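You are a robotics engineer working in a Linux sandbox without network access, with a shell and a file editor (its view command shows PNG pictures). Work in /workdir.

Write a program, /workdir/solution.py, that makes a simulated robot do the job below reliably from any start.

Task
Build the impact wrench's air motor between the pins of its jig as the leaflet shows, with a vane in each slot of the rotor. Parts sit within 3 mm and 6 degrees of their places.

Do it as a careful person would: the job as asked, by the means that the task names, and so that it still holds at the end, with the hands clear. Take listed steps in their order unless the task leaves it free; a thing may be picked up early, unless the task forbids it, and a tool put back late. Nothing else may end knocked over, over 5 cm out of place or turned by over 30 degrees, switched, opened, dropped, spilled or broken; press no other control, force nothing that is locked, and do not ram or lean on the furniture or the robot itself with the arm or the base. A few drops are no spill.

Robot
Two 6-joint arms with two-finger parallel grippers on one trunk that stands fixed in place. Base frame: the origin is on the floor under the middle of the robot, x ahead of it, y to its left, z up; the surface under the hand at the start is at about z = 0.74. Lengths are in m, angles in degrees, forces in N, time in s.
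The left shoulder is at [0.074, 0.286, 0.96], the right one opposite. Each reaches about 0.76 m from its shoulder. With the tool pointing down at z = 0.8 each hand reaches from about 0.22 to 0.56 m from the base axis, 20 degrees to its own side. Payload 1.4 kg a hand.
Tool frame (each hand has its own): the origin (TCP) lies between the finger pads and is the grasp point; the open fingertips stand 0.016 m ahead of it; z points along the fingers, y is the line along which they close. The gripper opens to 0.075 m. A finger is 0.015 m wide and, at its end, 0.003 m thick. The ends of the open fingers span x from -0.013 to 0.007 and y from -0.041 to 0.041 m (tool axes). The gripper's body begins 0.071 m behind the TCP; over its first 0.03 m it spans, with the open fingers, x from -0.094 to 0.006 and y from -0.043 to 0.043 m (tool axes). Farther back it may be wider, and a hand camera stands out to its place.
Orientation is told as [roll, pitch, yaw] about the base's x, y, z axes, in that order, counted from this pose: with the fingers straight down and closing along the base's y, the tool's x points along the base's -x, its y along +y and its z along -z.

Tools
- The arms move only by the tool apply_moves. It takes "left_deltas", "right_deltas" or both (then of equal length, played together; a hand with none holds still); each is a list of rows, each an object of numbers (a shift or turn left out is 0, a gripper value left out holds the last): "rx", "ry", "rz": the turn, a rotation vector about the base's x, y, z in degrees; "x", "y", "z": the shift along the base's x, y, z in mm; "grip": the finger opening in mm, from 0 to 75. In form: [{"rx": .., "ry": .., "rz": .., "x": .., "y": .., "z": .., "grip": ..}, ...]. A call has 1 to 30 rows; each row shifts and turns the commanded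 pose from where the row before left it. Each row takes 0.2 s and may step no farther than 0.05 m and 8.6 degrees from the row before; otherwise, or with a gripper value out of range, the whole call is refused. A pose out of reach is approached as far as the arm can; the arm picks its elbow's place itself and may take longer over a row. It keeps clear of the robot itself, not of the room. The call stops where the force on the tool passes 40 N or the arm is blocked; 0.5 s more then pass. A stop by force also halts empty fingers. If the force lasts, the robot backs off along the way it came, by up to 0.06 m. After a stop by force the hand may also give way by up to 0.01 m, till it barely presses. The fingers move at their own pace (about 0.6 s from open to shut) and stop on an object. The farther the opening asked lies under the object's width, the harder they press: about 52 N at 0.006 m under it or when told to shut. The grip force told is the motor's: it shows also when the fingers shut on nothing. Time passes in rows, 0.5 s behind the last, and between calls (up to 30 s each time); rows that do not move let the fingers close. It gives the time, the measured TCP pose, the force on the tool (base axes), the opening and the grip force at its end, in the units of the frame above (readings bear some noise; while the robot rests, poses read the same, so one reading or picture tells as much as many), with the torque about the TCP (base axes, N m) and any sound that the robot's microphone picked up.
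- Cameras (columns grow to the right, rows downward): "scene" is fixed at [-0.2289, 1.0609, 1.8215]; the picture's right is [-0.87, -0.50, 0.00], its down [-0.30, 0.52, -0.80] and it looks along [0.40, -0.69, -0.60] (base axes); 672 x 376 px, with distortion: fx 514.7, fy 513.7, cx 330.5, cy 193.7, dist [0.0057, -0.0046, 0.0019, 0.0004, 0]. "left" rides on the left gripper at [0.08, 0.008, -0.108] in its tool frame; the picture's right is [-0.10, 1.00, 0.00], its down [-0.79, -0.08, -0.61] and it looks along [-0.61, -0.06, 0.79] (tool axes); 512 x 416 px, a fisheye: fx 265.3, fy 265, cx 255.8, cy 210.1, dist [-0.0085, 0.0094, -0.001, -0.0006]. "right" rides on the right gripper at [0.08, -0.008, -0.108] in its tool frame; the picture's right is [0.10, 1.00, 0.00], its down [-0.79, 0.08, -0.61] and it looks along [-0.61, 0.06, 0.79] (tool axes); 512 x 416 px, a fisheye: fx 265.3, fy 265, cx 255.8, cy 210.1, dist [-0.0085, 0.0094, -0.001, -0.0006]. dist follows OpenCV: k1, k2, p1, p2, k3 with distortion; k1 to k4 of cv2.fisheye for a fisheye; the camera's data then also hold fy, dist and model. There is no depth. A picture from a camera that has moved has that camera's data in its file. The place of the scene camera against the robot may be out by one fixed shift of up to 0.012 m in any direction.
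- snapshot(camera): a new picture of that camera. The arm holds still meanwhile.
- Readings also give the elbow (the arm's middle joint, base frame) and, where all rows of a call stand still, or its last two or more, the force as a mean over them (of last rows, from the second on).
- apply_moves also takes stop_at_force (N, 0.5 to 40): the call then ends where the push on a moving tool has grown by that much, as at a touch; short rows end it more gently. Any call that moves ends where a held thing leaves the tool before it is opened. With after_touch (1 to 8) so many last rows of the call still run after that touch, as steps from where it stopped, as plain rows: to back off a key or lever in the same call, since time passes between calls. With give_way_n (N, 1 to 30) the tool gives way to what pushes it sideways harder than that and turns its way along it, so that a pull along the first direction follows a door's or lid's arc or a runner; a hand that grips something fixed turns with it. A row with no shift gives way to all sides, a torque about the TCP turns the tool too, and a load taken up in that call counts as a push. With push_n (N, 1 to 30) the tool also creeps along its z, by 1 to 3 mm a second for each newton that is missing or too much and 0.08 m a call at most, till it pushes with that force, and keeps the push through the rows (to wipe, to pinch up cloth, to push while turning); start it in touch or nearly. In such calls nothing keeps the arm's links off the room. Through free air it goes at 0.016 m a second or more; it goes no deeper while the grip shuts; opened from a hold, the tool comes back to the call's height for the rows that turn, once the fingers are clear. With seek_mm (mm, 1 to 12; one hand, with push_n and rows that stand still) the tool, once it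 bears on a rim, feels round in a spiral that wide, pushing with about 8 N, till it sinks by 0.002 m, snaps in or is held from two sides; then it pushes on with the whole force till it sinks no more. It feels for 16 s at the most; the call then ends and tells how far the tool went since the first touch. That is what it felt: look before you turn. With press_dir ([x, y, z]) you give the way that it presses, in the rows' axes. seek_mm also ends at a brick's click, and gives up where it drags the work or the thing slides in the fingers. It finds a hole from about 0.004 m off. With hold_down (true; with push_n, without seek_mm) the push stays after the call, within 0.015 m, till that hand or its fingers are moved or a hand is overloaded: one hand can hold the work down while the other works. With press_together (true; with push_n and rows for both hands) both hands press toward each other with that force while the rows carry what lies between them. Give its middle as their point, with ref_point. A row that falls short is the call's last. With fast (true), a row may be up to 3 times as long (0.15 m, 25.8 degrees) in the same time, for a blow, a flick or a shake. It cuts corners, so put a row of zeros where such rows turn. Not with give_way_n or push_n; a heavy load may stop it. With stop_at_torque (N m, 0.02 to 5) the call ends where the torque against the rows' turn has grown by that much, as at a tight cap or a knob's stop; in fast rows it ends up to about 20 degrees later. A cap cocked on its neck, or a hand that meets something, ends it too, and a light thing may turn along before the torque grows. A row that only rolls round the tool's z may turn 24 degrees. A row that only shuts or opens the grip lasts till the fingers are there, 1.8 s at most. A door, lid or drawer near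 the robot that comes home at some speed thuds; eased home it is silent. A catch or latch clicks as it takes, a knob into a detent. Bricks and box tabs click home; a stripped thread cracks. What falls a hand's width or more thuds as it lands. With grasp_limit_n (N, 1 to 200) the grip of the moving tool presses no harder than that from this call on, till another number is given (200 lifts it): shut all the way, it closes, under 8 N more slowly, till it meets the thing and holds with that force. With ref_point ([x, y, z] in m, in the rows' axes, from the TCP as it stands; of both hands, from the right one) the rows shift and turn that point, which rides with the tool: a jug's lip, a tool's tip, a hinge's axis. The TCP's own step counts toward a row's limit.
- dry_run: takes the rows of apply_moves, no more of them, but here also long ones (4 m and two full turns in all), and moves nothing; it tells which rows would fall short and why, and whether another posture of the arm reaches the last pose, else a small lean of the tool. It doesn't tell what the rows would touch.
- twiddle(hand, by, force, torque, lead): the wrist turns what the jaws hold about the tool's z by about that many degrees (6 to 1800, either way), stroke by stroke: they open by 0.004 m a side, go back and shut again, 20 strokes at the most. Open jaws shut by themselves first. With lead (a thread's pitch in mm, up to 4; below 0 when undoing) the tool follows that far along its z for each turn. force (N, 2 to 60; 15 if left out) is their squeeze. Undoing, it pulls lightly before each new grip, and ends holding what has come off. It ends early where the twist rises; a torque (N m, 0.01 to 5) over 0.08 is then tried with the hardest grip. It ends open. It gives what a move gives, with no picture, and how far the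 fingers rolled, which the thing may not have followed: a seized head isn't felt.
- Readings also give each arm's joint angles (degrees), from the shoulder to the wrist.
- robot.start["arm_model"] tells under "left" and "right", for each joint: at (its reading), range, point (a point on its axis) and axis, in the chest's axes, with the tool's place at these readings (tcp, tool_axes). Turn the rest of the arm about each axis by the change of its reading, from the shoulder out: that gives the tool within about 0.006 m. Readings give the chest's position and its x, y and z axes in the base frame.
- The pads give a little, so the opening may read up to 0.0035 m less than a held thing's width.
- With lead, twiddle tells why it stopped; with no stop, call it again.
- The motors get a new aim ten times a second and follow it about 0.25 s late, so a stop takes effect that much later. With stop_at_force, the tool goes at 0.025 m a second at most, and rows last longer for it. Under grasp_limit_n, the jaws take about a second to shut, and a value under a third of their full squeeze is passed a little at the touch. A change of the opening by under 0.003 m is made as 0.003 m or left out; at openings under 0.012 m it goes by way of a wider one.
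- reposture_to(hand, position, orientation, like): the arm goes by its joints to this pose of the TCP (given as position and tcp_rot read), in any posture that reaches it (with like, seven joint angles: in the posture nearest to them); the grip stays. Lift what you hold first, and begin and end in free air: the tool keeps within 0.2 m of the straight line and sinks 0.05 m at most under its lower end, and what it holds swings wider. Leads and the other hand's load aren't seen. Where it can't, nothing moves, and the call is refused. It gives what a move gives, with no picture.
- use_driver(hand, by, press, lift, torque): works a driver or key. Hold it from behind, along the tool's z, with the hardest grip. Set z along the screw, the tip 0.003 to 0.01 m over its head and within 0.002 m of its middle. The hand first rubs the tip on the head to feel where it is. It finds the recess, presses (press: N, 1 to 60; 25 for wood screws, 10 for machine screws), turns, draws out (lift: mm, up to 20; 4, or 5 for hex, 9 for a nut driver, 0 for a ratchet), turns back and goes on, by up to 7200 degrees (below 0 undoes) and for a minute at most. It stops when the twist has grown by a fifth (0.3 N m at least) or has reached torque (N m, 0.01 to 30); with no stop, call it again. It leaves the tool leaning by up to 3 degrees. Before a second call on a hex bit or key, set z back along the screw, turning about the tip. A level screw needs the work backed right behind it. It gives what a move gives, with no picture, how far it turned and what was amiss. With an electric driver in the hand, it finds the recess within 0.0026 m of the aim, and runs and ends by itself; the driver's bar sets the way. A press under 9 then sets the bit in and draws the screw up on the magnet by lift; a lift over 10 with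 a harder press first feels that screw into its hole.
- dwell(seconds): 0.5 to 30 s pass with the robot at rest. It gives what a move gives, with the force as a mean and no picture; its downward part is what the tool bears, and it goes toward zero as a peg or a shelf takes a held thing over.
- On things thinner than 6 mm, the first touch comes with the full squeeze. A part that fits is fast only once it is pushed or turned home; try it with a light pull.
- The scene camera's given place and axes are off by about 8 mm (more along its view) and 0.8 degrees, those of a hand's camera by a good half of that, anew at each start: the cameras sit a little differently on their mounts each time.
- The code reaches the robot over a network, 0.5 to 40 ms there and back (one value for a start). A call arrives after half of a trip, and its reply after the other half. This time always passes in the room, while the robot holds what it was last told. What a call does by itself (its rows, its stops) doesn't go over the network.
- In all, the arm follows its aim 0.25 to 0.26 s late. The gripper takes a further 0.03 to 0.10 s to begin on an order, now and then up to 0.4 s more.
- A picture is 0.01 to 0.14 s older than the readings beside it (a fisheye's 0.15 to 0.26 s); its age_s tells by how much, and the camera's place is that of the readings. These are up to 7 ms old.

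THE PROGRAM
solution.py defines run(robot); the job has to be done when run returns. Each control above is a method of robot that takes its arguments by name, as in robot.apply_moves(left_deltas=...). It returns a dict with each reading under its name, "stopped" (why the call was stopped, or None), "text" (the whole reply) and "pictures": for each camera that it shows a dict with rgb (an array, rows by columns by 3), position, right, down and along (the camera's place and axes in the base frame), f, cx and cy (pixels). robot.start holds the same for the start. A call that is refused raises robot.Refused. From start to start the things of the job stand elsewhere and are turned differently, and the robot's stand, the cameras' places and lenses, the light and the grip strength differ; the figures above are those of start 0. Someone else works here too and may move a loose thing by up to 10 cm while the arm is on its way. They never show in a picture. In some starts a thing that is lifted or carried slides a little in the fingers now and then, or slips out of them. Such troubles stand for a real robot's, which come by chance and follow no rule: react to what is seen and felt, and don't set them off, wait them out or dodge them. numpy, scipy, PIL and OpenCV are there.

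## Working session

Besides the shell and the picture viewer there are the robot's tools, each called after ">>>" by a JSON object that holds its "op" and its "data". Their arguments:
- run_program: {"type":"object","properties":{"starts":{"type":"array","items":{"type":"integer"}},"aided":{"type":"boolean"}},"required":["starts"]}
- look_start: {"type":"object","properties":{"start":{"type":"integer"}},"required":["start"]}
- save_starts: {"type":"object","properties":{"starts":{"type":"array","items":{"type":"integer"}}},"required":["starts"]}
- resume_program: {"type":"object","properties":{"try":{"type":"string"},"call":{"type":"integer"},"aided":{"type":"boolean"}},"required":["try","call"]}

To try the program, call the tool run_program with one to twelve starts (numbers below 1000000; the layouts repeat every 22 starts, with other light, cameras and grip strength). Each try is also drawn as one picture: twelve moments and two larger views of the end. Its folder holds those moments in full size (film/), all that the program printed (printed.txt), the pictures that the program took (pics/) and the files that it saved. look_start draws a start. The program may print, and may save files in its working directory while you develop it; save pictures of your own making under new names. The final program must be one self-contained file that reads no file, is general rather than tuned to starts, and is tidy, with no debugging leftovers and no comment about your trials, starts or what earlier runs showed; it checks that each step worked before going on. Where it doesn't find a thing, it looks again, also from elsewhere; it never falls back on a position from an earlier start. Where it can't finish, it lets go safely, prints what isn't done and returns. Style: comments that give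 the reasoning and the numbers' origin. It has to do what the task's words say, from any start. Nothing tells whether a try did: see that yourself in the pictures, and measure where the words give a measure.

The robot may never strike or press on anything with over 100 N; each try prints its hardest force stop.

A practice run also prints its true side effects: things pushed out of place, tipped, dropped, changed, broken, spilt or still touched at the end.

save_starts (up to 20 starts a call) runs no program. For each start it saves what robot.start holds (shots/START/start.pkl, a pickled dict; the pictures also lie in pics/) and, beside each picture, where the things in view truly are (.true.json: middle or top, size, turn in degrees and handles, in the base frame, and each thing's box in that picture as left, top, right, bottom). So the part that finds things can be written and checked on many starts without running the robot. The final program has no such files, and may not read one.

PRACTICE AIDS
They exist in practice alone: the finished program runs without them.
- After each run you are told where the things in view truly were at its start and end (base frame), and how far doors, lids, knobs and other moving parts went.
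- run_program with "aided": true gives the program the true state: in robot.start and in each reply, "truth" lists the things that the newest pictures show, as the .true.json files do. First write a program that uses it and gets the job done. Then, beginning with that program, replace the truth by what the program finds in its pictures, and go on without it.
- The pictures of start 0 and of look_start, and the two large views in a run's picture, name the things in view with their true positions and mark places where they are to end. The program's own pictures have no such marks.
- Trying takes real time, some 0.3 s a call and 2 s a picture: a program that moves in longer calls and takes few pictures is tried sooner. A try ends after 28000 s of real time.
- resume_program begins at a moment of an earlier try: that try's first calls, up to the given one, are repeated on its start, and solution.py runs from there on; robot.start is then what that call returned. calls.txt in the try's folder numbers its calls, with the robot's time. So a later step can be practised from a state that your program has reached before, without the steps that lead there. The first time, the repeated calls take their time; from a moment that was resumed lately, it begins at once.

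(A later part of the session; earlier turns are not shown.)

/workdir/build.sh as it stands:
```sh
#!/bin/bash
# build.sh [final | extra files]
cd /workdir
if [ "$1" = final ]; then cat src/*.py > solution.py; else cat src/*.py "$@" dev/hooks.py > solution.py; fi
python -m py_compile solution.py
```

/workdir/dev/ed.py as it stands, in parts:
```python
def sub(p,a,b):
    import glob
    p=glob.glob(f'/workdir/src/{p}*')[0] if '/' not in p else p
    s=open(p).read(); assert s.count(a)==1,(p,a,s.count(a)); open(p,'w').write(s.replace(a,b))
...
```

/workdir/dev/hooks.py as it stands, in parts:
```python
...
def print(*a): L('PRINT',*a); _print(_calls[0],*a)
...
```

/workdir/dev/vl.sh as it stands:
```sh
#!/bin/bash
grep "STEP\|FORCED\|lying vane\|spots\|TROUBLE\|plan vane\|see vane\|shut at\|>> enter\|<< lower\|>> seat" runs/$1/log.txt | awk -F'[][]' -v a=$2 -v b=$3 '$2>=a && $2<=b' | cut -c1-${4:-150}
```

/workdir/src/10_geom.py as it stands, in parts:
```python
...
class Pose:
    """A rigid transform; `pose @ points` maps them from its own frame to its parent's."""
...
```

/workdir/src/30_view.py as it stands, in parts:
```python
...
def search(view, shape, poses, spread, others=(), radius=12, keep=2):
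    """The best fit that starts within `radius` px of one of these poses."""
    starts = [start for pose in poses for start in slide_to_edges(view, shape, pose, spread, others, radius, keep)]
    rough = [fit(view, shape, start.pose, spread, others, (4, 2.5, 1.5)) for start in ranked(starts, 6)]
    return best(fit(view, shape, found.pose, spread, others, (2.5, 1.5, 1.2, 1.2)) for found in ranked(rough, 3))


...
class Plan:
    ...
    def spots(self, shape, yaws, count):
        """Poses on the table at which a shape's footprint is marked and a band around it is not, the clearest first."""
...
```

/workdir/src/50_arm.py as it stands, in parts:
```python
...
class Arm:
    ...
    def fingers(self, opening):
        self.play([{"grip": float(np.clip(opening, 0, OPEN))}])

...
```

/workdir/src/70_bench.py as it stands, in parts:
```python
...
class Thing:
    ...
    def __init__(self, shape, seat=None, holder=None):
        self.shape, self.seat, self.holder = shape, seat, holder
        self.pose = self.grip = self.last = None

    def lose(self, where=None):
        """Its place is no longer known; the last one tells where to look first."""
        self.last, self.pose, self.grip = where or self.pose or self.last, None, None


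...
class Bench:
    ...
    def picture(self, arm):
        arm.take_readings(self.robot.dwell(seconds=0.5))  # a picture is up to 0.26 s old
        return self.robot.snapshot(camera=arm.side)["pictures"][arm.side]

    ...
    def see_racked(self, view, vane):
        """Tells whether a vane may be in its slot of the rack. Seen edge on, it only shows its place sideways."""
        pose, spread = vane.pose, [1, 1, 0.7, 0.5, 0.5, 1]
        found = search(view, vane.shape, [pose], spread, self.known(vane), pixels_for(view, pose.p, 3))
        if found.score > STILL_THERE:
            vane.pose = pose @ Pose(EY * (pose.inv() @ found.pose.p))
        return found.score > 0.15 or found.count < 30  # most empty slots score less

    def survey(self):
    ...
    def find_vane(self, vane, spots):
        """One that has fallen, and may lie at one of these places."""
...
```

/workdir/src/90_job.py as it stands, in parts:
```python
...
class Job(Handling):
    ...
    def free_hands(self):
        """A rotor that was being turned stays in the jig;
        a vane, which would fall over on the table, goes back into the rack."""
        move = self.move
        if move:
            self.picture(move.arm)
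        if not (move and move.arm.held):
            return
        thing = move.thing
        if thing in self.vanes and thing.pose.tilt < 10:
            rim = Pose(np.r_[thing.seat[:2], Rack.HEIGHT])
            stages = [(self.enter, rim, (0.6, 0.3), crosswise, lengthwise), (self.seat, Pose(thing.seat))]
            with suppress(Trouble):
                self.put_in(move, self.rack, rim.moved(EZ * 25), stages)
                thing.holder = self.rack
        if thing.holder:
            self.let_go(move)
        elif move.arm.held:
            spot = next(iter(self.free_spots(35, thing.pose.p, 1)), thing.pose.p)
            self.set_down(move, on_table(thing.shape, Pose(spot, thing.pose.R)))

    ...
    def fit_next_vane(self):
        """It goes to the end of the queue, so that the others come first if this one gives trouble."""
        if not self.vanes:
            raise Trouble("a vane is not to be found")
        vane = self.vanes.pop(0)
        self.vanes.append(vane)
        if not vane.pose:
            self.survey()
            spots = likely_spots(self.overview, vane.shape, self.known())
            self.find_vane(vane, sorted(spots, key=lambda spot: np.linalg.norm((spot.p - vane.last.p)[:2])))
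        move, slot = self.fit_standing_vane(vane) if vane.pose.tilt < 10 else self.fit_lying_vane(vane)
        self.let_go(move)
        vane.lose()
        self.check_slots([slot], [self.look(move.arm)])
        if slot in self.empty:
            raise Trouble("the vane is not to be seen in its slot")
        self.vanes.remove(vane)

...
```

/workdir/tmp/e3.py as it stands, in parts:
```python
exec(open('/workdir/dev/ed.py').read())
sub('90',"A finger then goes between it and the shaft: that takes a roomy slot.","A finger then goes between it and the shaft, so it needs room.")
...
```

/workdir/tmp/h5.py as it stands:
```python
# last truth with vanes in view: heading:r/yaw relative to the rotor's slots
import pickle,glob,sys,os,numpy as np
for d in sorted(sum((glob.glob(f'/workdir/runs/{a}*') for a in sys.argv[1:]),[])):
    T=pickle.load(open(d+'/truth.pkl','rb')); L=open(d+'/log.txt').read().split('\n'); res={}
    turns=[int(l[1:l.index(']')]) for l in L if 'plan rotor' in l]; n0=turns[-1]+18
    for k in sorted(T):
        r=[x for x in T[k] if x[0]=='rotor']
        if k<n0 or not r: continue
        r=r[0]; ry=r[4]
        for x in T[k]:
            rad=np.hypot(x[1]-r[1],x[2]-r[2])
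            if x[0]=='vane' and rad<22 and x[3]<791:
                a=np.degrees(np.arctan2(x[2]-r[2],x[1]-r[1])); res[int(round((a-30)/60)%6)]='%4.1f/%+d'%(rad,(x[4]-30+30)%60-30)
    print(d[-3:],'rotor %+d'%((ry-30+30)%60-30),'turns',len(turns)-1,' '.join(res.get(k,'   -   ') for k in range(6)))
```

```bash
cd /workdir && grep -c "see vane False" runs/0[345]*/log.txt | grep -v ":0"; bash dev/vl.sh 053_start371 240 580 170 | grep -v "shut at\|>> seat"; python - <<'E'
import pickle
T=pickle.load(open('/workdir/runs/053_start371/truth.pkl','rb'))
for k in sorted(T):
    v=[x for x in T[k] if x[0] in('vane',) and np.hypot(x[1]-501,x[2]-5)>22] if (np:=__import__('numpy')) else 0
    if 240<k<450 and v: print(k,v)
E
```

```text
runs/042_start293/log.txt:7
runs/042_start321/log.txt:8
runs/050_start350/log.txt:10
runs/051_start355/log.txt:1
runs/053_start368/log.txt:9
[247] FORCED drop vane share 0.38
[248] STEP ['vane'] 5 doubt
[285] STEP ['vane'] 5 
[285] plan vane right merit 88 pick yaw 80 lean 20 set yaw 90 lean 25 goal [ -0.4 -12.6  52.4] y-90.0 t5.0 0.3s
[285] plan vane right merit 88 pick yaw 80 lean 20 set yaw 91 lean 25 goal [ -0.2 -12.6  52.4] y-89.3 t5.0 0.3s
[300] >> enter [ -6.9 -11.9  40. ] y-120.0 t5.0
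[309] << lower 1.4
[312] << lower 1.0
[315] << lower 1.0
[323] STEP ['vane'] 4 
[323] plan vane right merit 65 pick yaw 79 lean 36 set yaw -30 lean 35 goal [-11.    6.2  43.1] y150.0 t0.0 0.7s
[323] plan vane right merit 65 pick yaw 79 lean 36 set yaw -28 lean 35 goal [-11.1   5.9  43.1] y151.5 t0.0 0.8s
[339] >> enter [-6.2 10.8 40. ] y120.0 t0.0
[354] << lower 0.6
[357] << lower 1.5
[360] << lower 11.5
[364] STEP ['vane'] 3 
[364] plan vane right merit 66 pick yaw 80 lean 41 set yaw 30 lean 40 goal [-10.6  -5.6  42.9] y-150.0 t0.0 0.5s
[364] plan vane right merit 66 pick yaw 80 lean 41 set yaw 32 lean 40 goal [-10.5  -5.9  42.9] y-148.5 t0.0 0.5s
[382] >> enter [-12.5   0.   40. ] y180.0 t0.0
[394] << lower 1.6
[397] << lower 0.2
[400] << lower -0.1
[404] STEP ['vane'] 2 
[404]   spots [[-82, -122, 0], [-34, -122, 0], [-40, -156, 0]] last [-27.5 -33.4  99.2]
[442]   lying vane [436, 439, 442] spot [-78. 396.   0.] 0.24 [-84.  402.1   6. ] head -53 stands
[442] STEP ['vane'] 2 doubt
[477] STEP ['vane'] 2 
[477]   spots [[-82, 408, 0]] last [-27.5 -33.4  99.2]
[513]   lying vane [507, 510, 513] spot [-80. 398.   0.] 0.23 [-85.1 402.9   6. ] head -59 stands
[513] STEP ['vane'] 2 doubt
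[539] STEP ['vane'] 2 
[539]   spots [[-80, 408, 0]] last [-27.5 -33.4  99.2]
[576]   lying vane [570, 573, 576] spot [-80. 398.   0.] 0.25 [-84.4 408.1   6. ] head -14 stands
[576] STEP ['vane'] 2 doubt
243 [('vane', 421, -108, 764, -100, 0), ('vane', 465, -115, 764, -100, 0), ('vane', 415, -142, 764, -100, 0), ('vane', 459, -150, 764, -100, 0)]
250 [('vane', 421, -108, 764, -100, 0), ('vane', 465, -115, 764, -100, 0), ('vane', 416, -119, 778, -98, 0), ('vane', 459, -150, 764, -100, 0)]
253 [('vane', 421, -108, 764, -100, 0), ('vane', 465, -115, 764, -100, 0), ('vane', 416, -119, 778, -98, 0), ('vane', 459, -150, 764, -100, 0)]
257 [('vane', 421, -108, 764, -100, 0), ('vane', 465, -115, 764, -100, 0), ('vane', 416, -119, 778, -98, 0), ('vane', 459, -150, 764, -100, 0)]
262 [('vane', 421, -108, 764, -100, 0), ('vane', 465, -115, 764, -100, 0), ('vane', 416, -119, 778, -98, 0), ('vane', 459, -150, 764, -100, 0)]
265 [('vane', 421, -108, 764, -100, 0), ('vane', 465, -115, 764, -100, 0), ('vane', 416, -119, 778, -98, 0), ('vane', 459, -150, 764, -100, 0)]
268 [('vane', 421, -108, 764, -100, 0), ('vane', 465, -115, 764, -100, 0), ('vane', 416, -119, 778, -98, 0), ('vane', 459, -150, 764, -100, 0)]
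271 [('vane', 421, -108, 764, -100, 0), ('vane', 465, -115, 764, -100, 0), ('vane', 416, -119, 778, -98, 0), ('vane', 459, -150, 764, -100, 0)]
276 [('vane', 421, -108, 764, -100, 0), ('vane', 465, -115, 764, -100, 0), ('vane', 416, -119, 778, -98, 0), ('vane', 459, -150, 764, -100, 0)]
279 [('vane', 421, -108, 764, -100, 0), ('vane', 465, -115, 764, -100, 0), ('vane', 416, -119, 778, -98, 0), ('vane', 459, -150, 764, -100, 0)]
282 [('vane', 421, -108, 764, -100, 0), ('vane', 465, -115, 764, -100, 0), ('vane', 416, -119, 778, -98, 0), ('vane', 459, -150, 764, -100, 0)]
285 [('vane', 421, -108, 764, -100, 0), ('vane', 465, -115, 764, -100, 0), ('vane', 416, -119, 778, -98, 0), ('vane', 459, -150, 764, -100, 0)]
289 [('vane', 421, -108, 764, -100, 0), ('vane', 465, -115, 764, -100, 0), ('vane', 416, -119, 778, -98, 0), ('vane', 459, -150, 764, -100, 0)]
292 [('vane', 421, -108, 764, -100, 0), ('vane', 465, -115, 764, -100, 0), ('vane', 416, -119, 778, -98, 0), ('vane', 459, -150, 764, -100, 0)]
295 [('vane', 421, -108, 764, -100, 0), ('vane', 465, -115, 764, -100, 0), ('vane', 416, -119, 778, -98, 0), ('vane', 459, -150, 764, -100, 0)]
300 [('vane', 420, -108, 764, -100, 0), ('vane', 465, -115, 764, -100, 0), ('vane', 416, -119, 778, -98, 0)]
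303 [('vane', 420, -108, 764, -100, 0), ('vane', 465, -115, 764, -100, 0), ('vane', 416, -119, 778, -98, 0)]
306 [('vane', 420, -108, 764, -100, 0), ('vane', 465, -115, 764, -100, 0), ('vane', 416, -119, 778, -98, 0)]
309 [('vane', 420, -108, 764, -100, 0), ('vane', 465, -115, 764, -100, 0), ('vane', 416, -119, 778, -98, 0)]
312 [('vane', 420, -108, 764, -100, 0), ('vane', 465, -115, 764, -100, 0), ('vane', 416, -119, 778, -98, 0)]
315 [('vane', 420, -108, 764, -100, 0), ('vane', 465, -115, 764, -100, 0), ('vane', 416, -119, 778, -98, 0)]
319 [('vane', 420, -108, 764, -100, 0), ('vane', 465, -115, 764, -100, 0), ('vane', 416, -119, 778, -98, 0)]
323 [('vane', 420, -108, 764, -100, 0), ('vane', 465, -115, 764, -100, 0), ('vane', 416, -119, 778, -98, 0)]
328 [('vane', 420, -108, 764, -100, 0), ('vane', 465, -115, 764, -100, 0), ('vane', 416, -119, 778, -98, 0)]
331 [('vane', 420, -108, 764, -100, 0), ('vane', 465, -115, 764, -100, 0), ('vane', 416, -119, 778, -98, 0)]
334 [('vane', 420, -108, 764, -100, 0), ('vane', 465, -115, 764, -100, 0), ('vane', 416, -119, 778, -98, 0)]
339 [('vane', 464, -115, 764, -99, 0), ('vane', 479, 18, 867, 151, 1)]
342 [('vane', 464, -115, 764, -99, 0), ('vane', 479, 19, 846, 151, 1)]
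345 [('vane', 464, -115, 764, -99, 0), ('vane', 479, 16, 844, 152, 1)]
348 [('vane', 464, -115, 764, -99, 0), ('vane', 479, 16, 842, 152, 1)]
351 [('vane', 464, -115, 764, -99, 0), ('vane', 479, 15, 843, 152, 1)]
354 [('vane', 464, -115, 764, -99, 0), ('vane', 480, 16, 835, 152, 1)]
357 [('vane', 464, -115, 764, -99, 0), ('vane', 480, 16, 830, 151, 1)]
360 [('vane', 464, -115, 764, -99, 0), ('vane', 480, 17, 828, 152, 1)]
364 [('vane', 464, -115, 764, -99, 0), ('vane', 480, 17, 828, 152, 0)]
368 [('vane', 464, -115, 764, -99, 0), ('vane', 164, -102, 51, -175, 90)]
371 [('vane', 464, -115, 764, -99, 0), ('vane', 164, -102, 51, 0, 90)]
374 [('vane', 464, -115, 764, -99, 0), ('vane', 164, -102, 51, -176, 90)]
377 [('vane', 464, -115, 764, -99, 0), ('vane', 164, -102, 51, -176, 90)]
382 [('vane', 164, -102, 51, -2, 90)]
385 [('vane', 164, -102, 51, -176, 90)]
388 [('vane', 164, -102, 51, -176, 90)]
391 [('vane', 164, -102, 51, -176, 90)]
394 [('vane', 164, -102, 51, -175, 90)]
397 [('vane', 164, -102, 51, -173, 90)]
400 [('vane', 164, -102, 51, -173, 90)]
404 [('vane', 164, -102, 51, 179, 90)]
```

```bash
cd /workdir && python - <<'E'
exec(open('/workdir/dev/ed.py').read())
sub('90','''        move = self.move
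        if move:
            self.picture(move.arm)
        if not (move and move.arm.held):
            return
        thing = move.thing
''','''        if not self.move:
            return
        move, thing = self.move, self.move.thing
        self.picture(move.arm)
        if not move.arm.held:
            if move.arm.opening < move.grasps.release - 2:  # they may have been stopped while they shut on it
                move.arm.fingers(move.grasps.release)
            return
''')
sub('70','''        return found.score > 0.15 or found.count < 30  # most empty slots score less
''','''        there = found.score > 0.15 or found.count < 30  # most empty slots score less
        if vane.missed and not there:  # the second time running: it is to be looked for elsewhere
            vane.holder = None
            vane.lose()
        vane.missed = not there
        return there
''')
sub('70','''        self.pose = self.grip = self.last = None

''','''        self.pose = self.grip = self.last = None
        self.missed = False  # whether it was not in its holder at the last look

''')
sub('90','''            self.find_vane(vane, sorted(spots, key=lambda spot: np.linalg.norm((spot.p - vane.last.p)[:2])))
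''','''            spots.sort(key=lambda spot: np.linalg.norm((spot.p - vane.last.p)[:2]))
            self.find_vane(vane, spots + [self.rack.pose @ Pose(vane.seat)])
''')
E
sed -n 72,100p src/90_job.py; grep -n "see vane False" -B3 -A2 runs/051_start355/log.txt | cut -c1-200
```

```text
        self.survey()
        self.in_doubt = False

    def free_hands(self):
        """A rotor that was being turned stays in the jig;
        a vane, which would fall over on the table, goes back into the rack."""
        if not self.move:
            return
        move, thing = self.move, self.move.thing
        self.picture(move.arm)
        if not move.arm.held:
            if move.arm.opening < move.grasps.release - 2:  # they may have been stopped while they shut on it
                move.arm.fingers(move.grasps.release)
            return
        if thing in self.vanes and thing.pose.tilt < 10:
            rim = Pose(np.r_[thing.seat[:2], Rack.HEIGHT])
            stages = [(self.enter, rim, (0.6, 0.3), crosswise, lengthwise), (self.seat, Pose(thing.seat))]
            with suppress(Trouble):
                self.put_in(move, self.rack, rim.moved(EZ * 25), stages)
                thing.holder = self.rack
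        if thing.holder:
            self.let_go(move)
        elif move.arm.held:
            spot = next(iter(self.free_spots(35, thing.pose.p, 1)), thing.pose.p)
            self.set_down(move, on_table(thing.shape, Pose(spot, thing.pose.R)))

    def take(self, move, name):
        if not move:
            raise Trouble(f"no hand can bring the {name} to its place")
757-[1130] plan vane left merit 81 pick yaw -48 lean 30 set yaw 57 lean 30 goal [-129.   115.3    1.5] y146.6 t90.0 15.3s
758-[1130] >> close_on
759-[1135] look left A tool [-64.1 -51.8  43.1] corr [-1.1 -1.  -0.2 -0.1 -0.4 -0.1] lag [0.3 1.6 0. ] open 18.5 F [ 0.4 -1.1  0.5] 
760:[1135]   see vane False 0.01/88 [-73.7 -48.1   7.5] y41.3 t90.0 moved 
761-[1135] << TROUBLE close_on the vane is not where it was
762-[1135] PRINT the vane is not where it was; looking again
```

```bash
cd /workdir && ./build.sh final && cp -r src tmp/src_054 && python tmp/unused.py | grep -v "local unused" ; awk 'length>120' solution.py; grep -n "open(\|pickle\|truth" solution.py
```

```text
unused def run
```

>>> {"op": "run_program", "data": {"starts": [400,401,402,403,404,405,406,407]}}

```text
start 400: the program ran to its end; ended at 724 s after 528 calls; force stops 0; side effects: none; picture: runs/054_start400/film.png
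truly, at the start (base frame, m): black end plate middle [0.374, 0.202, 0.746], turned 17.0 degrees; motor cylinder middle [0.401, 0.053, 0.76], turned 63.0 degrees; slotted rotor middle [0.532, -0.167, 0.783], turned -103.0 degrees; bronze end plate middle [0.518, 0.139, 0.746], turned 116.0 degrees; fibre vane middle [0.432, -0.107, 0.764], turned -103.0 degrees; fibre vane middle [0.476, -0.118, 0.764], turned -103.0 degrees; fibre vane middle [0.424, -0.141, 0.764], turned -103.0 degrees; fibre vane middle [0.468, -0.152, 0.764], turned -103.0 degrees; fibre vane middle [0.416, -0.175, 0.764], turned -103.0 degrees; fibre vane middle [0.46, -0.186, 0.764], turned -103.0 degrees; chisel grease pot middle [0.346, -0.337, 0.76], turned -90.0 degrees; vane rack middle [0.485, -0.156, 0.749], turned -103.0 degrees; spare motor brush middle [0.421, -0.377, 0.754], turned -90.0 degrees; red pot lid middle [0.348, -0.428, 0.745], turned 90.0 degrees; spare motor brush middle [0.421, -0.437, 0.754], turned -90.0 degrees; care kit tray middle [0.181, -0.432, 0.752], turned -90.0 degrees
truly, at the end (base frame, m): black end plate middle [0.501, 0.005, 0.762], turned -90.0 degrees; motor cylinder middle [0.501, 0.005, 0.788], turned -90.0 degrees; slotted rotor middle [0.501, 0.005, 0.793], turned -90.0 degrees; bronze end plate middle [0.501, 0.005, 0.814], turned 90.0 degrees; chisel grease pot middle [0.346, -0.337, 0.76], turned -90.0 degrees; care kit tray middle [0.181, -0.432, 0.752], turned -90.0 degrees; small oil bottle middle [0.346, -0.507, 0.783], turned -90.0 degrees; red pot lid middle [0.348, -0.428, 0.745], turned 90.0 degrees; steel planet gear middle [0.366, 0.406, 0.746], turned -90.0 degrees; steel planet gear middle [0.366, 0.354, 0.746], turned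 -90.0 degrees; steel planet gear middle [0.366, 0.458, 0.746], turned -90.0 degrees; spare motor brush middle [0.421, -0.377, 0.754], turned -90.0 degrees; spare motor brush middle [0.421, -0.437, 0.754], turned -90.0 degrees; small ball bearing middle [0.421, 0.405, 0.744], turned -90.0 degrees; bronze planet gear middle [0.421, 0.453, 0.745], turned -90.0 degrees; bronze planet gear middle [0.421, 0.505, 0.745], turned -90.0 degrees
the air motor is built

start 401: the program ran to its end; ended at 597 s after 441 calls; force stops 0; side effects: none; picture: runs/054_start401/film.png
truly, at the start (base frame, m): black end plate middle [0.393, 0.078, 0.746], turned 154.0 degrees; motor cylinder middle [0.301, 0.023, 0.76], turned 131.0 degrees; slotted rotor middle [0.44, -0.135, 0.783], turned -104.0 degrees; bronze end plate middle [0.366, 0.207, 0.746], turned 127.0 degrees; fibre vane middle [0.341, -0.073, 0.764], turned -104.0 degrees; fibre vane middle [0.385, -0.085, 0.764], turned -104.0 degrees; fibre vane middle [0.332, -0.107, 0.764], turned -104.0 degrees; fibre vane middle [0.376, -0.119, 0.764], turned -104.0 degrees; fibre vane middle [0.324, -0.141, 0.764], turned -104.0 degrees; fibre vane middle [0.367, -0.152, 0.764], turned -104.0 degrees; vane rack middle [0.393, -0.123, 0.749], turned -104.0 degrees; chisel grease pot middle [0.296, -0.337, 0.76], turned -90.0 degrees; spare motor brush middle [0.371, -0.377, 0.754], turned -90.0 degrees; steel planet gear middle [0.316, 0.354, 0.746], turned -90.0 degrees; red pot lid middle [0.298, -0.427, 0.745], turned 90.0 degrees; spare motor brush middle [0.371, -0.437, 0.754], turned -90.0 degrees
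truly, at the end (base frame, m): black end plate middle [0.451, 0.005, 0.762], turned 90.0 degrees; motor cylinder middle [0.451, 0.005, 0.788], turned -90.0 degrees; slotted rotor middle [0.451, 0.005, 0.793], turned -88.0 degrees; bronze end plate middle [0.451, 0.005, 0.814], turned 90.0 degrees; chisel grease pot middle [0.296, -0.337, 0.76], turned -90.0 degrees; small oil bottle middle [0.296, -0.507, 0.783], turned -90.0 degrees; red pot lid middle [0.298, -0.427, 0.745], turned 90.0 degrees; steel planet gear middle [0.316, 0.406, 0.746], turned -90.0 degrees; steel planet gear middle [0.316, 0.354, 0.746], turned -90.0 degrees; spare motor brush middle [0.371, -0.377, 0.754], turned -90.0 degrees; spare motor brush middle [0.371, -0.437, 0.754], turned -90.0 degrees; small ball bearing middle [0.371, 0.405, 0.744], turned -90.0 degrees; bronze planet gear middle [0.371, 0.453, 0.745], turned -90.0 degrees; care kit tray middle [0.131, -0.432, 0.752], turned -90.0 degrees; knurled nut middle [0.426, 0.44, 0.749], turned 90.0 degrees; black planet carrier middle [0.496, 0.412, 0.773], turned -90.0 degrees
the air motor is built

start 402: the program ran to its end; ended at 762 s after 547 calls; force stops 0; side effects: none; picture: runs/054_start402/film.png
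truly, at the start (base frame, m): black end plate middle [0.419, 0.079, 0.746], turned 63.0 degrees; motor cylinder middle [0.593, 0.223, 0.76], turned 70.0 degrees; slotted rotor middle [0.546, -0.083, 0.783], turned -87.0 degrees; bronze end plate middle [0.497, 0.2, 0.746], turned 15.0 degrees; fibre vane middle [0.433, -0.054, 0.764], turned -87.0 degrees; fibre vane middle [0.478, -0.051, 0.764], turned -87.0 degrees; fibre vane middle [0.435, -0.089, 0.764], turned -87.0 degrees; fibre vane middle [0.48, -0.086, 0.764], turned -87.0 degrees; fibre vane middle [0.437, -0.124, 0.764], turned -87.0 degrees; fibre vane middle [0.482, -0.121, 0.764], turned -87.0 degrees; chisel grease pot middle [0.396, -0.287, 0.76], turned -90.0 degrees; steel planet gear middle [0.416, 0.456, 0.746], turned -90.0 degrees; steel planet gear middle [0.416, 0.404, 0.746], turned -90.0 degrees; steel planet gear middle [0.416, 0.508, 0.746], turned -90.0 degrees; steel planet gear middle [0.416, 0.56, 0.746], turned -90.0 degrees; care kit tray middle [0.231, -0.382, 0.752], turned -90.0 degrees
truly, at the end (base frame, m): black end plate middle [0.551, 0.055, 0.762], turned 89.0 degrees; motor cylinder middle [0.551, 0.055, 0.788], turned -91.0 degrees; slotted rotor middle [0.551, 0.055, 0.793], turned -91.0 degrees; bronze end plate middle [0.551, 0.055, 0.814], turned -91.0 degrees; care kit tray middle [0.231, -0.382, 0.752], turned -90.0 degrees; small oil bottle middle [0.396, -0.457, 0.783], turned -90.0 degrees; red pot lid middle [0.398, -0.377, 0.745], turned 90.0 degrees; steel planet gear middle [0.416, 0.404, 0.746], turned -90.0 degrees; chisel grease pot middle [0.396, -0.287, 0.76], turned -90.0 degrees; steel planet gear middle [0.416, 0.456, 0.746], turned -90.0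 degrees; spare motor brush middle [0.471, -0.387, 0.754], turned -90.0 degrees; spare motor brush middle [0.471, -0.327, 0.754], turned -90.0 degrees; small ball bearing middle [0.471, 0.455, 0.744], turned -90.0 degrees; bronze planet gear middle [0.471, 0.503, 0.745], turned -90.0 degrees; knurled nut middle [0.526, 0.49, 0.749], turned 90.0 degrees; knurled nut middle [0.526, 0.55, 0.749], turned 90.0 degrees
the bronze end plate is not where it was; looking again
the air motor is built

start 403: the program ran to its end; ended at 768 s after 525 calls; force stops 0; side effects: none; picture: runs/054_start403/film.png
truly, at the start (base frame, m): black end plate middle [0.434, 0.062, 0.746], turned 62.0 degrees; motor cylinder middle [0.385, -0.106, 0.76], turned 159.0 degrees; slotted rotor middle [0.642, -0.142, 0.767], turned -37.0 degrees; bronze end plate middle [0.592, 0.179, 0.746], turned 27.0 degrees; fibre vane middle [0.453, -0.105, 0.764], turned -90.0 degrees; fibre vane middle [0.498, -0.105, 0.764], turned -90.0 degrees; fibre vane middle [0.453, -0.14, 0.764], turned -90.0 degrees; fibre vane middle [0.498, -0.14, 0.764], turned -90.0 degrees; fibre vane middle [0.453, -0.175, 0.764], turned -90.0 degrees; fibre vane middle [0.498, -0.175, 0.764], turned -90.0 degrees; chisel grease pot middle [0.396, -0.337, 0.76], turned -90.0 degrees; spare motor brush middle [0.471, -0.377, 0.754], turned -90.0 degrees; red pot lid middle [0.398, -0.428, 0.745], turned 90.0 degrees; care kit tray middle [0.231, -0.432, 0.752], turned -90.0 degrees; vane rack middle [0.516, -0.14, 0.749], turned -90.0 degrees; spare motor brush middle [0.471, -0.437, 0.754], turned -90.0 degrees
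truly, at the end (base frame, m): black end plate middle [0.551, 0.005, 0.762], turned 90.0 degrees; motor cylinder middle [0.551, 0.005, 0.788], turned -90.0 degrees; slotted rotor middle [0.552, 0.005, 0.793], turned -91.0 degrees; bronze end plate middle [0.551, 0.005, 0.814], turned -90.0 degrees; care kit tray middle [0.231, -0.432, 0.752], turned -90.0 degrees; chisel grease pot middle [0.396, -0.337, 0.76], turned -90.0 degrees; small oil bottle middle [0.396, -0.507, 0.783], turned -90.0 degrees; red pot lid middle [0.398, -0.428, 0.745], turned 90.0 degrees; spare motor brush middle [0.471, -0.377, 0.754], turned -90.0 degrees; spare motor brush middle [0.471, -0.437, 0.754], turned -90.0 degrees; motor pinion middle [0.596, 0.348, 0.772], turned -90.0 degrees; shaft rack middle [0.596, 0.42, 0.753], turned -90.0 degrees; vane rack middle [0.516, -0.14, 0.749], turned -90.0 degrees
the air motor is built

start 404: the program ran to its end; ended at 766 s after 559 calls; force stops 0; side effects: none; picture: runs/054_start404/film.png
truly, at the start (base frame, m): black end plate middle [0.489, 0.314, 0.746], turned 33.0 degrees; motor cylinder middle [0.365, 0.066, 0.76], turned 154.0 degrees; slotted rotor middle [0.457, -0.091, 0.783], turned -90.0 degrees; bronze end plate middle [0.485, 0.202, 0.746], turned -103.0 degrees; fibre vane middle [0.345, -0.057, 0.764], turned -90.0 degrees; fibre vane middle [0.39, -0.056, 0.764], turned -90.0 degrees; fibre vane middle [0.346, -0.092, 0.764], turned -90.0 degrees; fibre vane middle [0.391, -0.091, 0.764], turned -90.0 degrees; fibre vane middle [0.346, -0.127, 0.764], turned -90.0 degrees; fibre vane middle [0.391, -0.126, 0.764], turned -90.0 degrees; small oil bottle middle [0.346, -0.457,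 0.783], turned -90.0 degrees; red pot lid middle [0.348, -0.378, 0.745], turned 90.0 degrees; care kit tray middle [0.181, -0.382, 0.752], turned -90.0 degrees; spare motor brush middle [0.421, -0.387, 0.754], turned -90.0 degrees; chisel grease pot middle [0.346, -0.287, 0.76], turned -90.0 degrees; spare motor brush middle [0.421, -0.327, 0.754], turned -90.0 degrees
truly, at the end (base frame, m): black end plate middle [0.501, 0.055, 0.762], turned -90.0 degrees; motor cylinder middle [0.501, 0.055, 0.788], turned -90.0 degrees; slotted rotor middle [0.501, 0.055, 0.793], turned -92.0 degrees; bronze end plate middle [0.501, 0.055, 0.814], turned -90.0 degrees; small oil bottle middle [0.346, -0.457, 0.783], turned -90.0 degrees; red pot lid middle [0.348, -0.378, 0.745], turned 90.0 degrees; care kit tray middle [0.181, -0.382, 0.752], turned -90.0 degrees; steel planet gear middle [0.366, 0.404, 0.746], turned -90.0 degrees; steel planet gear middle [0.366, 0.456, 0.746], turned -90.0 degrees; chisel grease pot middle [0.346, -0.287, 0.76], turned -90.0 degrees; spare motor brush middle [0.421, -0.387, 0.754], turned -90.0 degrees; spare motor brush middle [0.421, -0.327, 0.754], turned -90.0 degrees; small ball bearing middle [0.421, 0.455, 0.744], turned -90.0 degrees; knurled nut middle [0.476, 0.49, 0.749], turned 90.0 degrees; knurled nut middle [0.476, 0.55, 0.749], turned 90.0 degrees; motor pinion middle [0.546, 0.398, 0.772], turned -90.0 degrees
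the vane is not where it was; looking again
the bronze end plate is not where it was; looking again
the air motor is built

start 405: the program ran to its end; ended at 920 s after 606 calls; force stops 0; side effects: none; picture: runs/054_start405/film.png
truly, at the start (base frame, m): black end plate middle [0.387, 0.239, 0.746], turned -80.0 degrees; motor cylinder middle [0.516, 0.16, 0.76], turned 86.0 degrees; slotted rotor middle [0.565, -0.124, 0.776], turned 24.0 degrees; bronze end plate middle [0.35, -0.019, 0.746], turned -115.0 degrees; fibre vane middle [0.363, -0.13, 0.764], turned -92.0 degrees; fibre vane middle [0.408, -0.131, 0.764], turned -92.0 degrees; fibre vane middle [0.362, -0.165, 0.764], turned -92.0 degrees; fibre vane middle [0.407, -0.166, 0.764], turned -92.0 degrees; fibre vane middle [0.361, -0.2, 0.764], turned -92.0 degrees; fibre vane middle [0.406, -0.201, 0.764], turned -92.0 degrees; vane rack middle [0.425, -0.167, 0.749], turned -92.0 degrees; chisel grease pot middle [0.346, -0.337, 0.76], turned -90.0 degrees; spare motor brush middle [0.421, -0.377, 0.754], turned -90.0 degrees; care kit tray middle [0.181, -0.432, 0.752], turned -90.0 degrees; red pot lid middle [0.348, -0.427, 0.745], turned 90.0 degrees; spare motor brush middle [0.421, -0.437, 0.754], turned -90.0 degrees
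truly, at the end (base frame, m): black end plate middle [0.501, 0.005, 0.762], turned -90.0 degrees; motor cylinder middle [0.501, 0.005, 0.788], turned -90.0 degrees; slotted rotor middle [0.501, 0.005, 0.793], turned -150.0 degrees; bronze end plate middle [0.501, 0.005, 0.814], turned -90.0 degrees; care kit tray middle [0.181, -0.432, 0.752], turned -90.0 degrees; chisel grease pot middle [0.346, -0.337, 0.76], turned -90.0 degrees; small oil bottle middle [0.346, -0.507, 0.783], turned -90.0 degrees; red pot lid middle [0.348, -0.427, 0.745], turned 90.0 degrees; steel planet gear middle [0.366, 0.354, 0.746], turned -90.0 degrees; spare motor brush middle [0.421, -0.377, 0.754], turned -90.0 degrees; spare motor brush middle [0.421, -0.437, 0.754], turned -90.0 degrees; small ball bearing middle [0.421, 0.405, 0.744], turned -90.0 degrees; knurled nut middle [0.476, 0.44, 0.749], turned 90.0 degrees; output carrier middle [0.546, 0.488, 0.774], turned -90.0 degrees; shaft rack middle [0.546, 0.42, 0.753], turned -90.0 degrees; vane rack middle [0.424, -0.171, 0.749], turned -95.0 degrees
the black end plate has slipped from the fingers; looking again
the rotor has slipped from the fingers; looking again
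the air motor is built

start 406: the program ran to its end; ended at 653 s after 495 calls; force stops 0; side effects: none; picture: runs/054_start406/film.png
truly, at the start (base frame, m): black end plate middle [0.452, 0.106, 0.746], turned -25.0 degrees; motor cylinder middle [0.428, 0.212, 0.76], turned 117.0 degrees; slotted rotor middle [0.524, -0.209, 0.783], turned -99.0 degrees; bronze end plate middle [0.541, 0.159, 0.746], turned -121.0 degrees; fibre vane middle [0.42, -0.157, 0.764], turned -99.0 degrees; fibre vane middle [0.465, -0.164, 0.764], turned -99.0 degrees; fibre vane middle [0.415, -0.191, 0.764], turned -99.0 degrees; fibre vane middle [0.459, -0.199, 0.764], turned -99.0 degrees; fibre vane middle [0.409, -0.226, 0.764], turned -99.0 degrees; fibre vane middle [0.453, -0.233, 0.764], turned -99.0 degrees; chisel grease pot middle [0.346, -0.387, 0.76], turned -90.0 degrees; vane rack middle [0.477, -0.202, 0.749], turned -99.0 degrees; spare motor brush middle [0.421, -0.427, 0.754], turned -90.0 degrees; red pot lid middle [0.348, -0.477, 0.745], turned 90.0 degrees; care kit tray middle [0.181, -0.482, 0.752], turned -90.0 degrees; spare motor brush middle [0.421, -0.487, 0.754], turned -90.0 degrees
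truly, at the end (base frame, m): black end plate middle [0.501, -0.044, 0.762], turned -90.0 degrees; motor cylinder middle [0.501, -0.045, 0.788], turned -90.0 degrees; slotted rotor middle [0.501, -0.045, 0.793], turned -150.0 degrees; bronze end plate middle [0.501, -0.045, 0.814], turned -90.0 degrees; chisel grease pot middle [0.346, -0.387, 0.76], turned -90.0 degrees; care kit tray middle [0.181, -0.482, 0.752], turned -90.0 degrees; red pot lid middle [0.348, -0.477, 0.745], turned 90.0 degrees; small oil bottle middle [0.346, -0.557, 0.783], turned -90.0 degrees; spare motor brush middle [0.421, -0.427, 0.754], turned -90.0 degrees; spare motor brush middle [0.421, -0.487, 0.754], turned -90.0 degrees; black planet carrier middle [0.546, 0.362, 0.773], turned -90.0 degrees; shaft rack middle [0.546, 0.37, 0.753], turned -90.0 degrees; motor pinion middle [0.546, 0.298, 0.772], turned -90.0 degrees; vane rack middle [0.475, -0.201, 0.749], turned -100.0 degrees
the air motor is built

start 407: the program ran to its end; ended at 600 s after 436 calls; force stops 0; side effects: none; picture: runs/054_start407/film.png
truly, at the start (base frame, m): black end plate middle [0.453, 0.152, 0.746], turned 142.0 degrees; motor cylinder middle [0.369, 0.046, 0.76], turned -17.0 degrees; slotted rotor middle [0.519, -0.123, 0.783], turned -90.0 degrees; bronze end plate middle [0.54, 0.167, 0.746], turned -84.0 degrees; fibre vane middle [0.408, -0.089, 0.764], turned -90.0 degrees; fibre vane middle [0.453, -0.088, 0.764], turned -90.0 degrees; fibre vane middle [0.408, -0.124, 0.764], turned -90.0 degrees; fibre vane middle [0.453, -0.123, 0.764], turned -90.0 degrees; fibre vane middle [0.408, -0.159, 0.764], turned -90.0 degrees; fibre vane middle [0.453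, -0.158, 0.764], turned -90.0 degrees; steel planet gear middle [0.366, 0.458, 0.746], turned -90.0 degrees; steel planet gear middle [0.366, 0.406, 0.746], turned -90.0 degrees; steel planet gear middle [0.366, 0.51, 0.746], turned -90.0 degrees; steel planet gear middle [0.366, 0.354, 0.746], turned -90.0 degrees; bronze planet gear middle [0.421, 0.453, 0.745], turned -90.0 degrees; small ball bearing middle [0.421, 0.405, 0.744], turned -90.0 degrees
truly, at the end (base frame, m): black end plate middle [0.501, 0.006, 0.762], turned 90.0 degrees; motor cylinder middle [0.501, 0.006, 0.788], turned -90.0 degrees; slotted rotor middle [0.501, 0.006, 0.793], turned -30.0 degrees; bronze end plate middle [0.501, 0.005, 0.814], turned -91.0 degrees; care kit tray middle [0.181, -0.432, 0.752], turned -90.0 degrees; chisel grease pot middle [0.346, -0.337, 0.76], turned -90.0 degrees; small oil bottle middle [0.346, -0.507, 0.783], turned -90.0 degrees; red pot lid middle [0.348, -0.427, 0.745], turned 90.0 degrees; steel planet gear middle [0.366, 0.458, 0.746], turned -90.0 degrees; spare motor brush middle [0.421, -0.377, 0.754], turned -90.0 degrees; spare motor brush middle [0.421, -0.437, 0.754], turned -90.0 degrees; bronze planet gear middle [0.421, 0.453, 0.745], turned -90.0 degrees; bronze planet gear middle [0.421, 0.505, 0.745], turned -90.0 degrees; knurled nut middle [0.476, 0.44, 0.749], turned 90.0 degrees; knurled nut middle [0.476, 0.5, 0.749], turned 90.0 degrees; black planet carrier middle [0.546, 0.412, 0.773], turned -90.0 degrees
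the air motor is built
```

View /workdir/runs/054_start404/film.png

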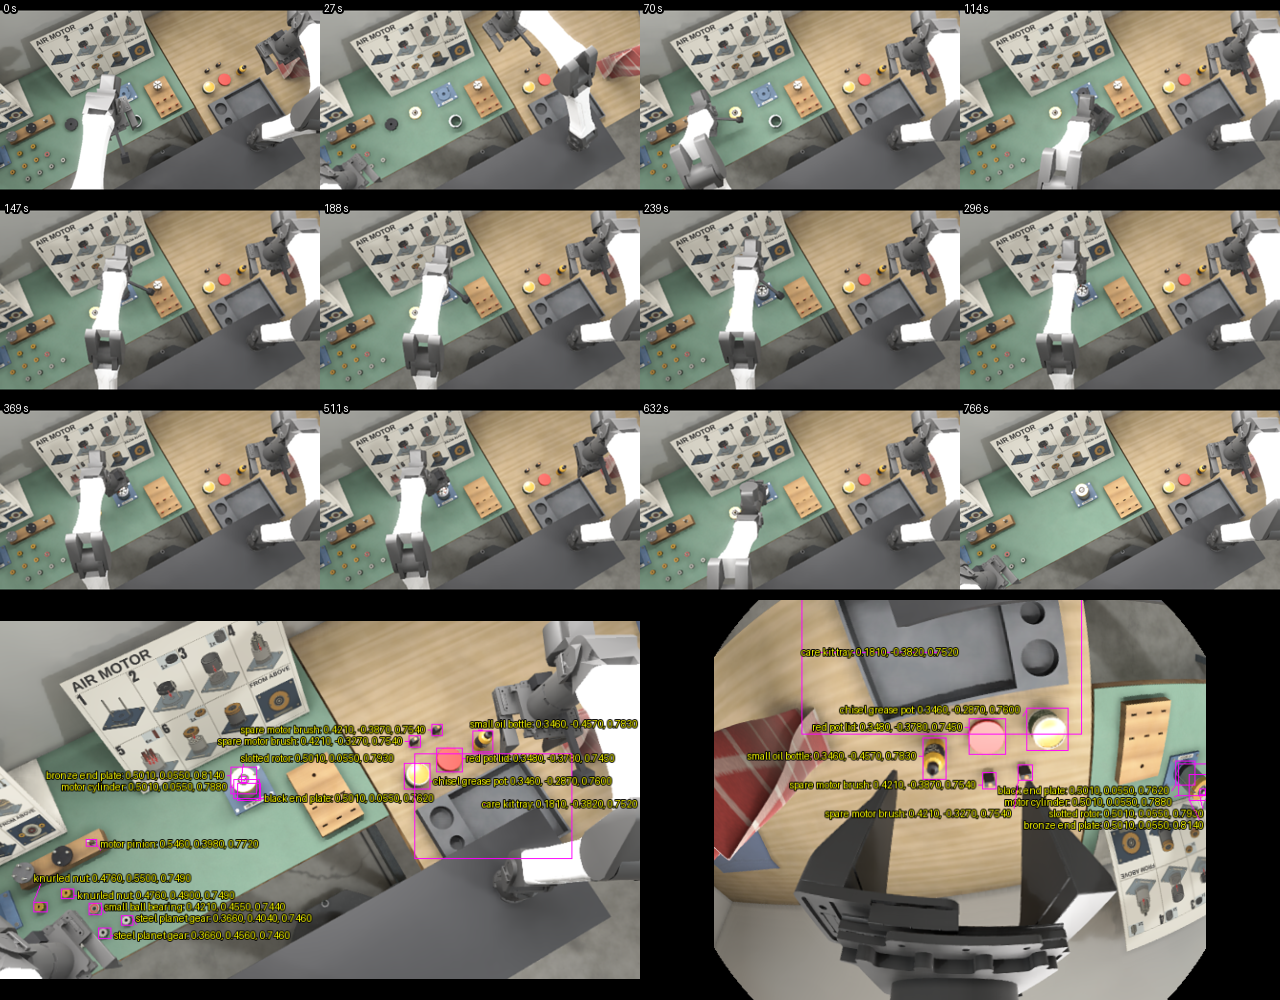

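```bash
cd /workdir; ls runs/054_start404 runs/054_start404/film; ls runs/054_start404/pics | wc -l; ls runs/054_start404/pics | sed -n 1,6p; cat runs/054_start404/printed.txt
```

```text
runs/054_start404:
calls.txt
film
film.png
pics
printed.txt
solution.py

runs/054_start404/film:
00_0s.png
01_27s.png
02_70s.png
03_114s.png
04_147s.png
05_188s.png
06_239s.png
07_296s.png
08_369s.png
09_511s.png
10_632s.png
11_766s.png
342
000_left.json
000_left.png
000_right.json
000_right.png
000_scene.json
000_scene.png
the vane is not where it was; looking again
the bronze end plate is not where it was; looking again
the air motor is built
```

```bash
cd /workdir; ls runs | sed 's/_start.*//' | uniq -c | tail -22
```

```text
      8 033
      8 034
      1 035
      8 036
      8 037
      1 038
      1 039
      1 040
      6 041
      8 042
      8 043
      8 044
      2 045
      1 046
      1 047
      1 048
      2 049
      1 050
      2 051
      8 052
      6 053
      8 054
```

```bash
cd /workdir && python tmp/h5.py 043 044 052 2>&1 | tail -30; python - <<'E'
import glob,re,numpy as np
for d in sorted(glob.glob('/workdir/runs/04[34]*')+glob.glob('/workdir/runs/05[23]*')):
    L=open(d+'/log.txt').read().split('\n')
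    s=[(l.split()[-2],l.split()[-1]) for l in L if re.search(r'\]   slot ',l)]
    print(d[-3:],' '.join(f'{a}:{b}' for a,b in s[-6:]))
E
```

```text
Traceback (most recent call last):
  File "/workdir/tmp/h5.py", line 14, in <module>
    print(d[-3:],'rotor %+d'%((ry-30+30)%60-30),'turns',len(turns)-1,' '.join(res.get(k,'   -   ') for k in range(6)))
                               ^^
NameError: name 'ry' is not defined. Did you mean: 'r'?
287 
293 -90:1.9 30:3.6 90:3.3 150:1.7 -150:1.3 -30:3.8
321 -90:1.9 -30:1.7 90:2.0 150:1.0 -150:1.1 54:2.4
322 -91:3.0 29:3.0 89:3.1 149:1.8 -151:1.6 -31:3.2
323 89:1.3 149:1.2 -151:1.5 -91:1.2 29:0.8 -31:None
324 -89:0.9 31:0.7 91:None 151:0.5 -149:1.1 -28:0.9
325 150:0.8 -150:1.2 -90:1.3 30:0.4 90:1.2 -30:None
326 151:1.8 -149:1.5 -89:1.5 31:-0.2 91:0.2 -30:None
287 -150:1.2 -90:2.2 30:2.3 90:1.6 150:1.5 -30:2.0
332 29:0.7 89:0.3 149:1.0 -151:1.2 -91:0.6 -31:0.7
333 31:None 91:1.5 151:1.8 -149:0.6 -89:0.4 -29:-0.2
334 92:2.6 152:0.3 -148:1.3 -88:0.3 -28:-0.2 32:0.6
338 91:2.0 151:1.0 -149:1.0 -89:0.3 31:0.6 -29:1.6
339 -90:2.1 30:-0.0 90:1.6 150:1.2 -150:0.8 -30:1.0
341 91:0.5 151:1.2 -149:1.8 -89:0.7 31:3.0 -29:-0.0
342 31:-0.1 91:0.5 151:1.0 -149:1.8 -89:1.8 -29:0.5
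353 -92:3.8 -32:3.5 28:3.1 88:2.2 148:1.0 -152:1.5
354 91:0.4 151:1.2 -149:1.8 -89:1.4 -29:0.2 31:1.9
356 30:3.1 90:2.4 150:0.9 -150:1.1 -90:0.9 -30:1.6
358 30:2.2 90:1.6 150:1.8 -150:1.6 -90:2.7 -30:None
360 -151:1.6 -91:2.3 -31:2.8 29:3.1 89:3.6 149:1.2
362 -30:2.2 90:3.2 150:1.8 -150:1.6 -90:2.5 30:2.8
365 152:0.9 90:2.0 150:1.3 -150:1.5 -90:2.6 -30:2.7
367 89:1.6 149:0.8 -151:1.3 -91:2.0 29:2.5 -31:1.0
358 -151:1.4 -91:1.4 29:0.2 89:0.8 149:0.8 -30:-0.5
368 -91:1.7 29:2.6 89:None 149:1.1 -151:1.2 -31:2.6
369 30:2.3 90:1.9 150:1.2 -150:1.1 -90:1.8 -30:1.2
370 -91:3.4 -31:3.2 29:2.3 89:1.6 149:0.7 -151:1.1
371 33:1.9 93:None 153:1.0 -147:1.1 -87:2.3 -28:1.2
372 -31:2.5 29:2.7 89:1.2 149:1.1 -151:0.8 -91:2.1
```

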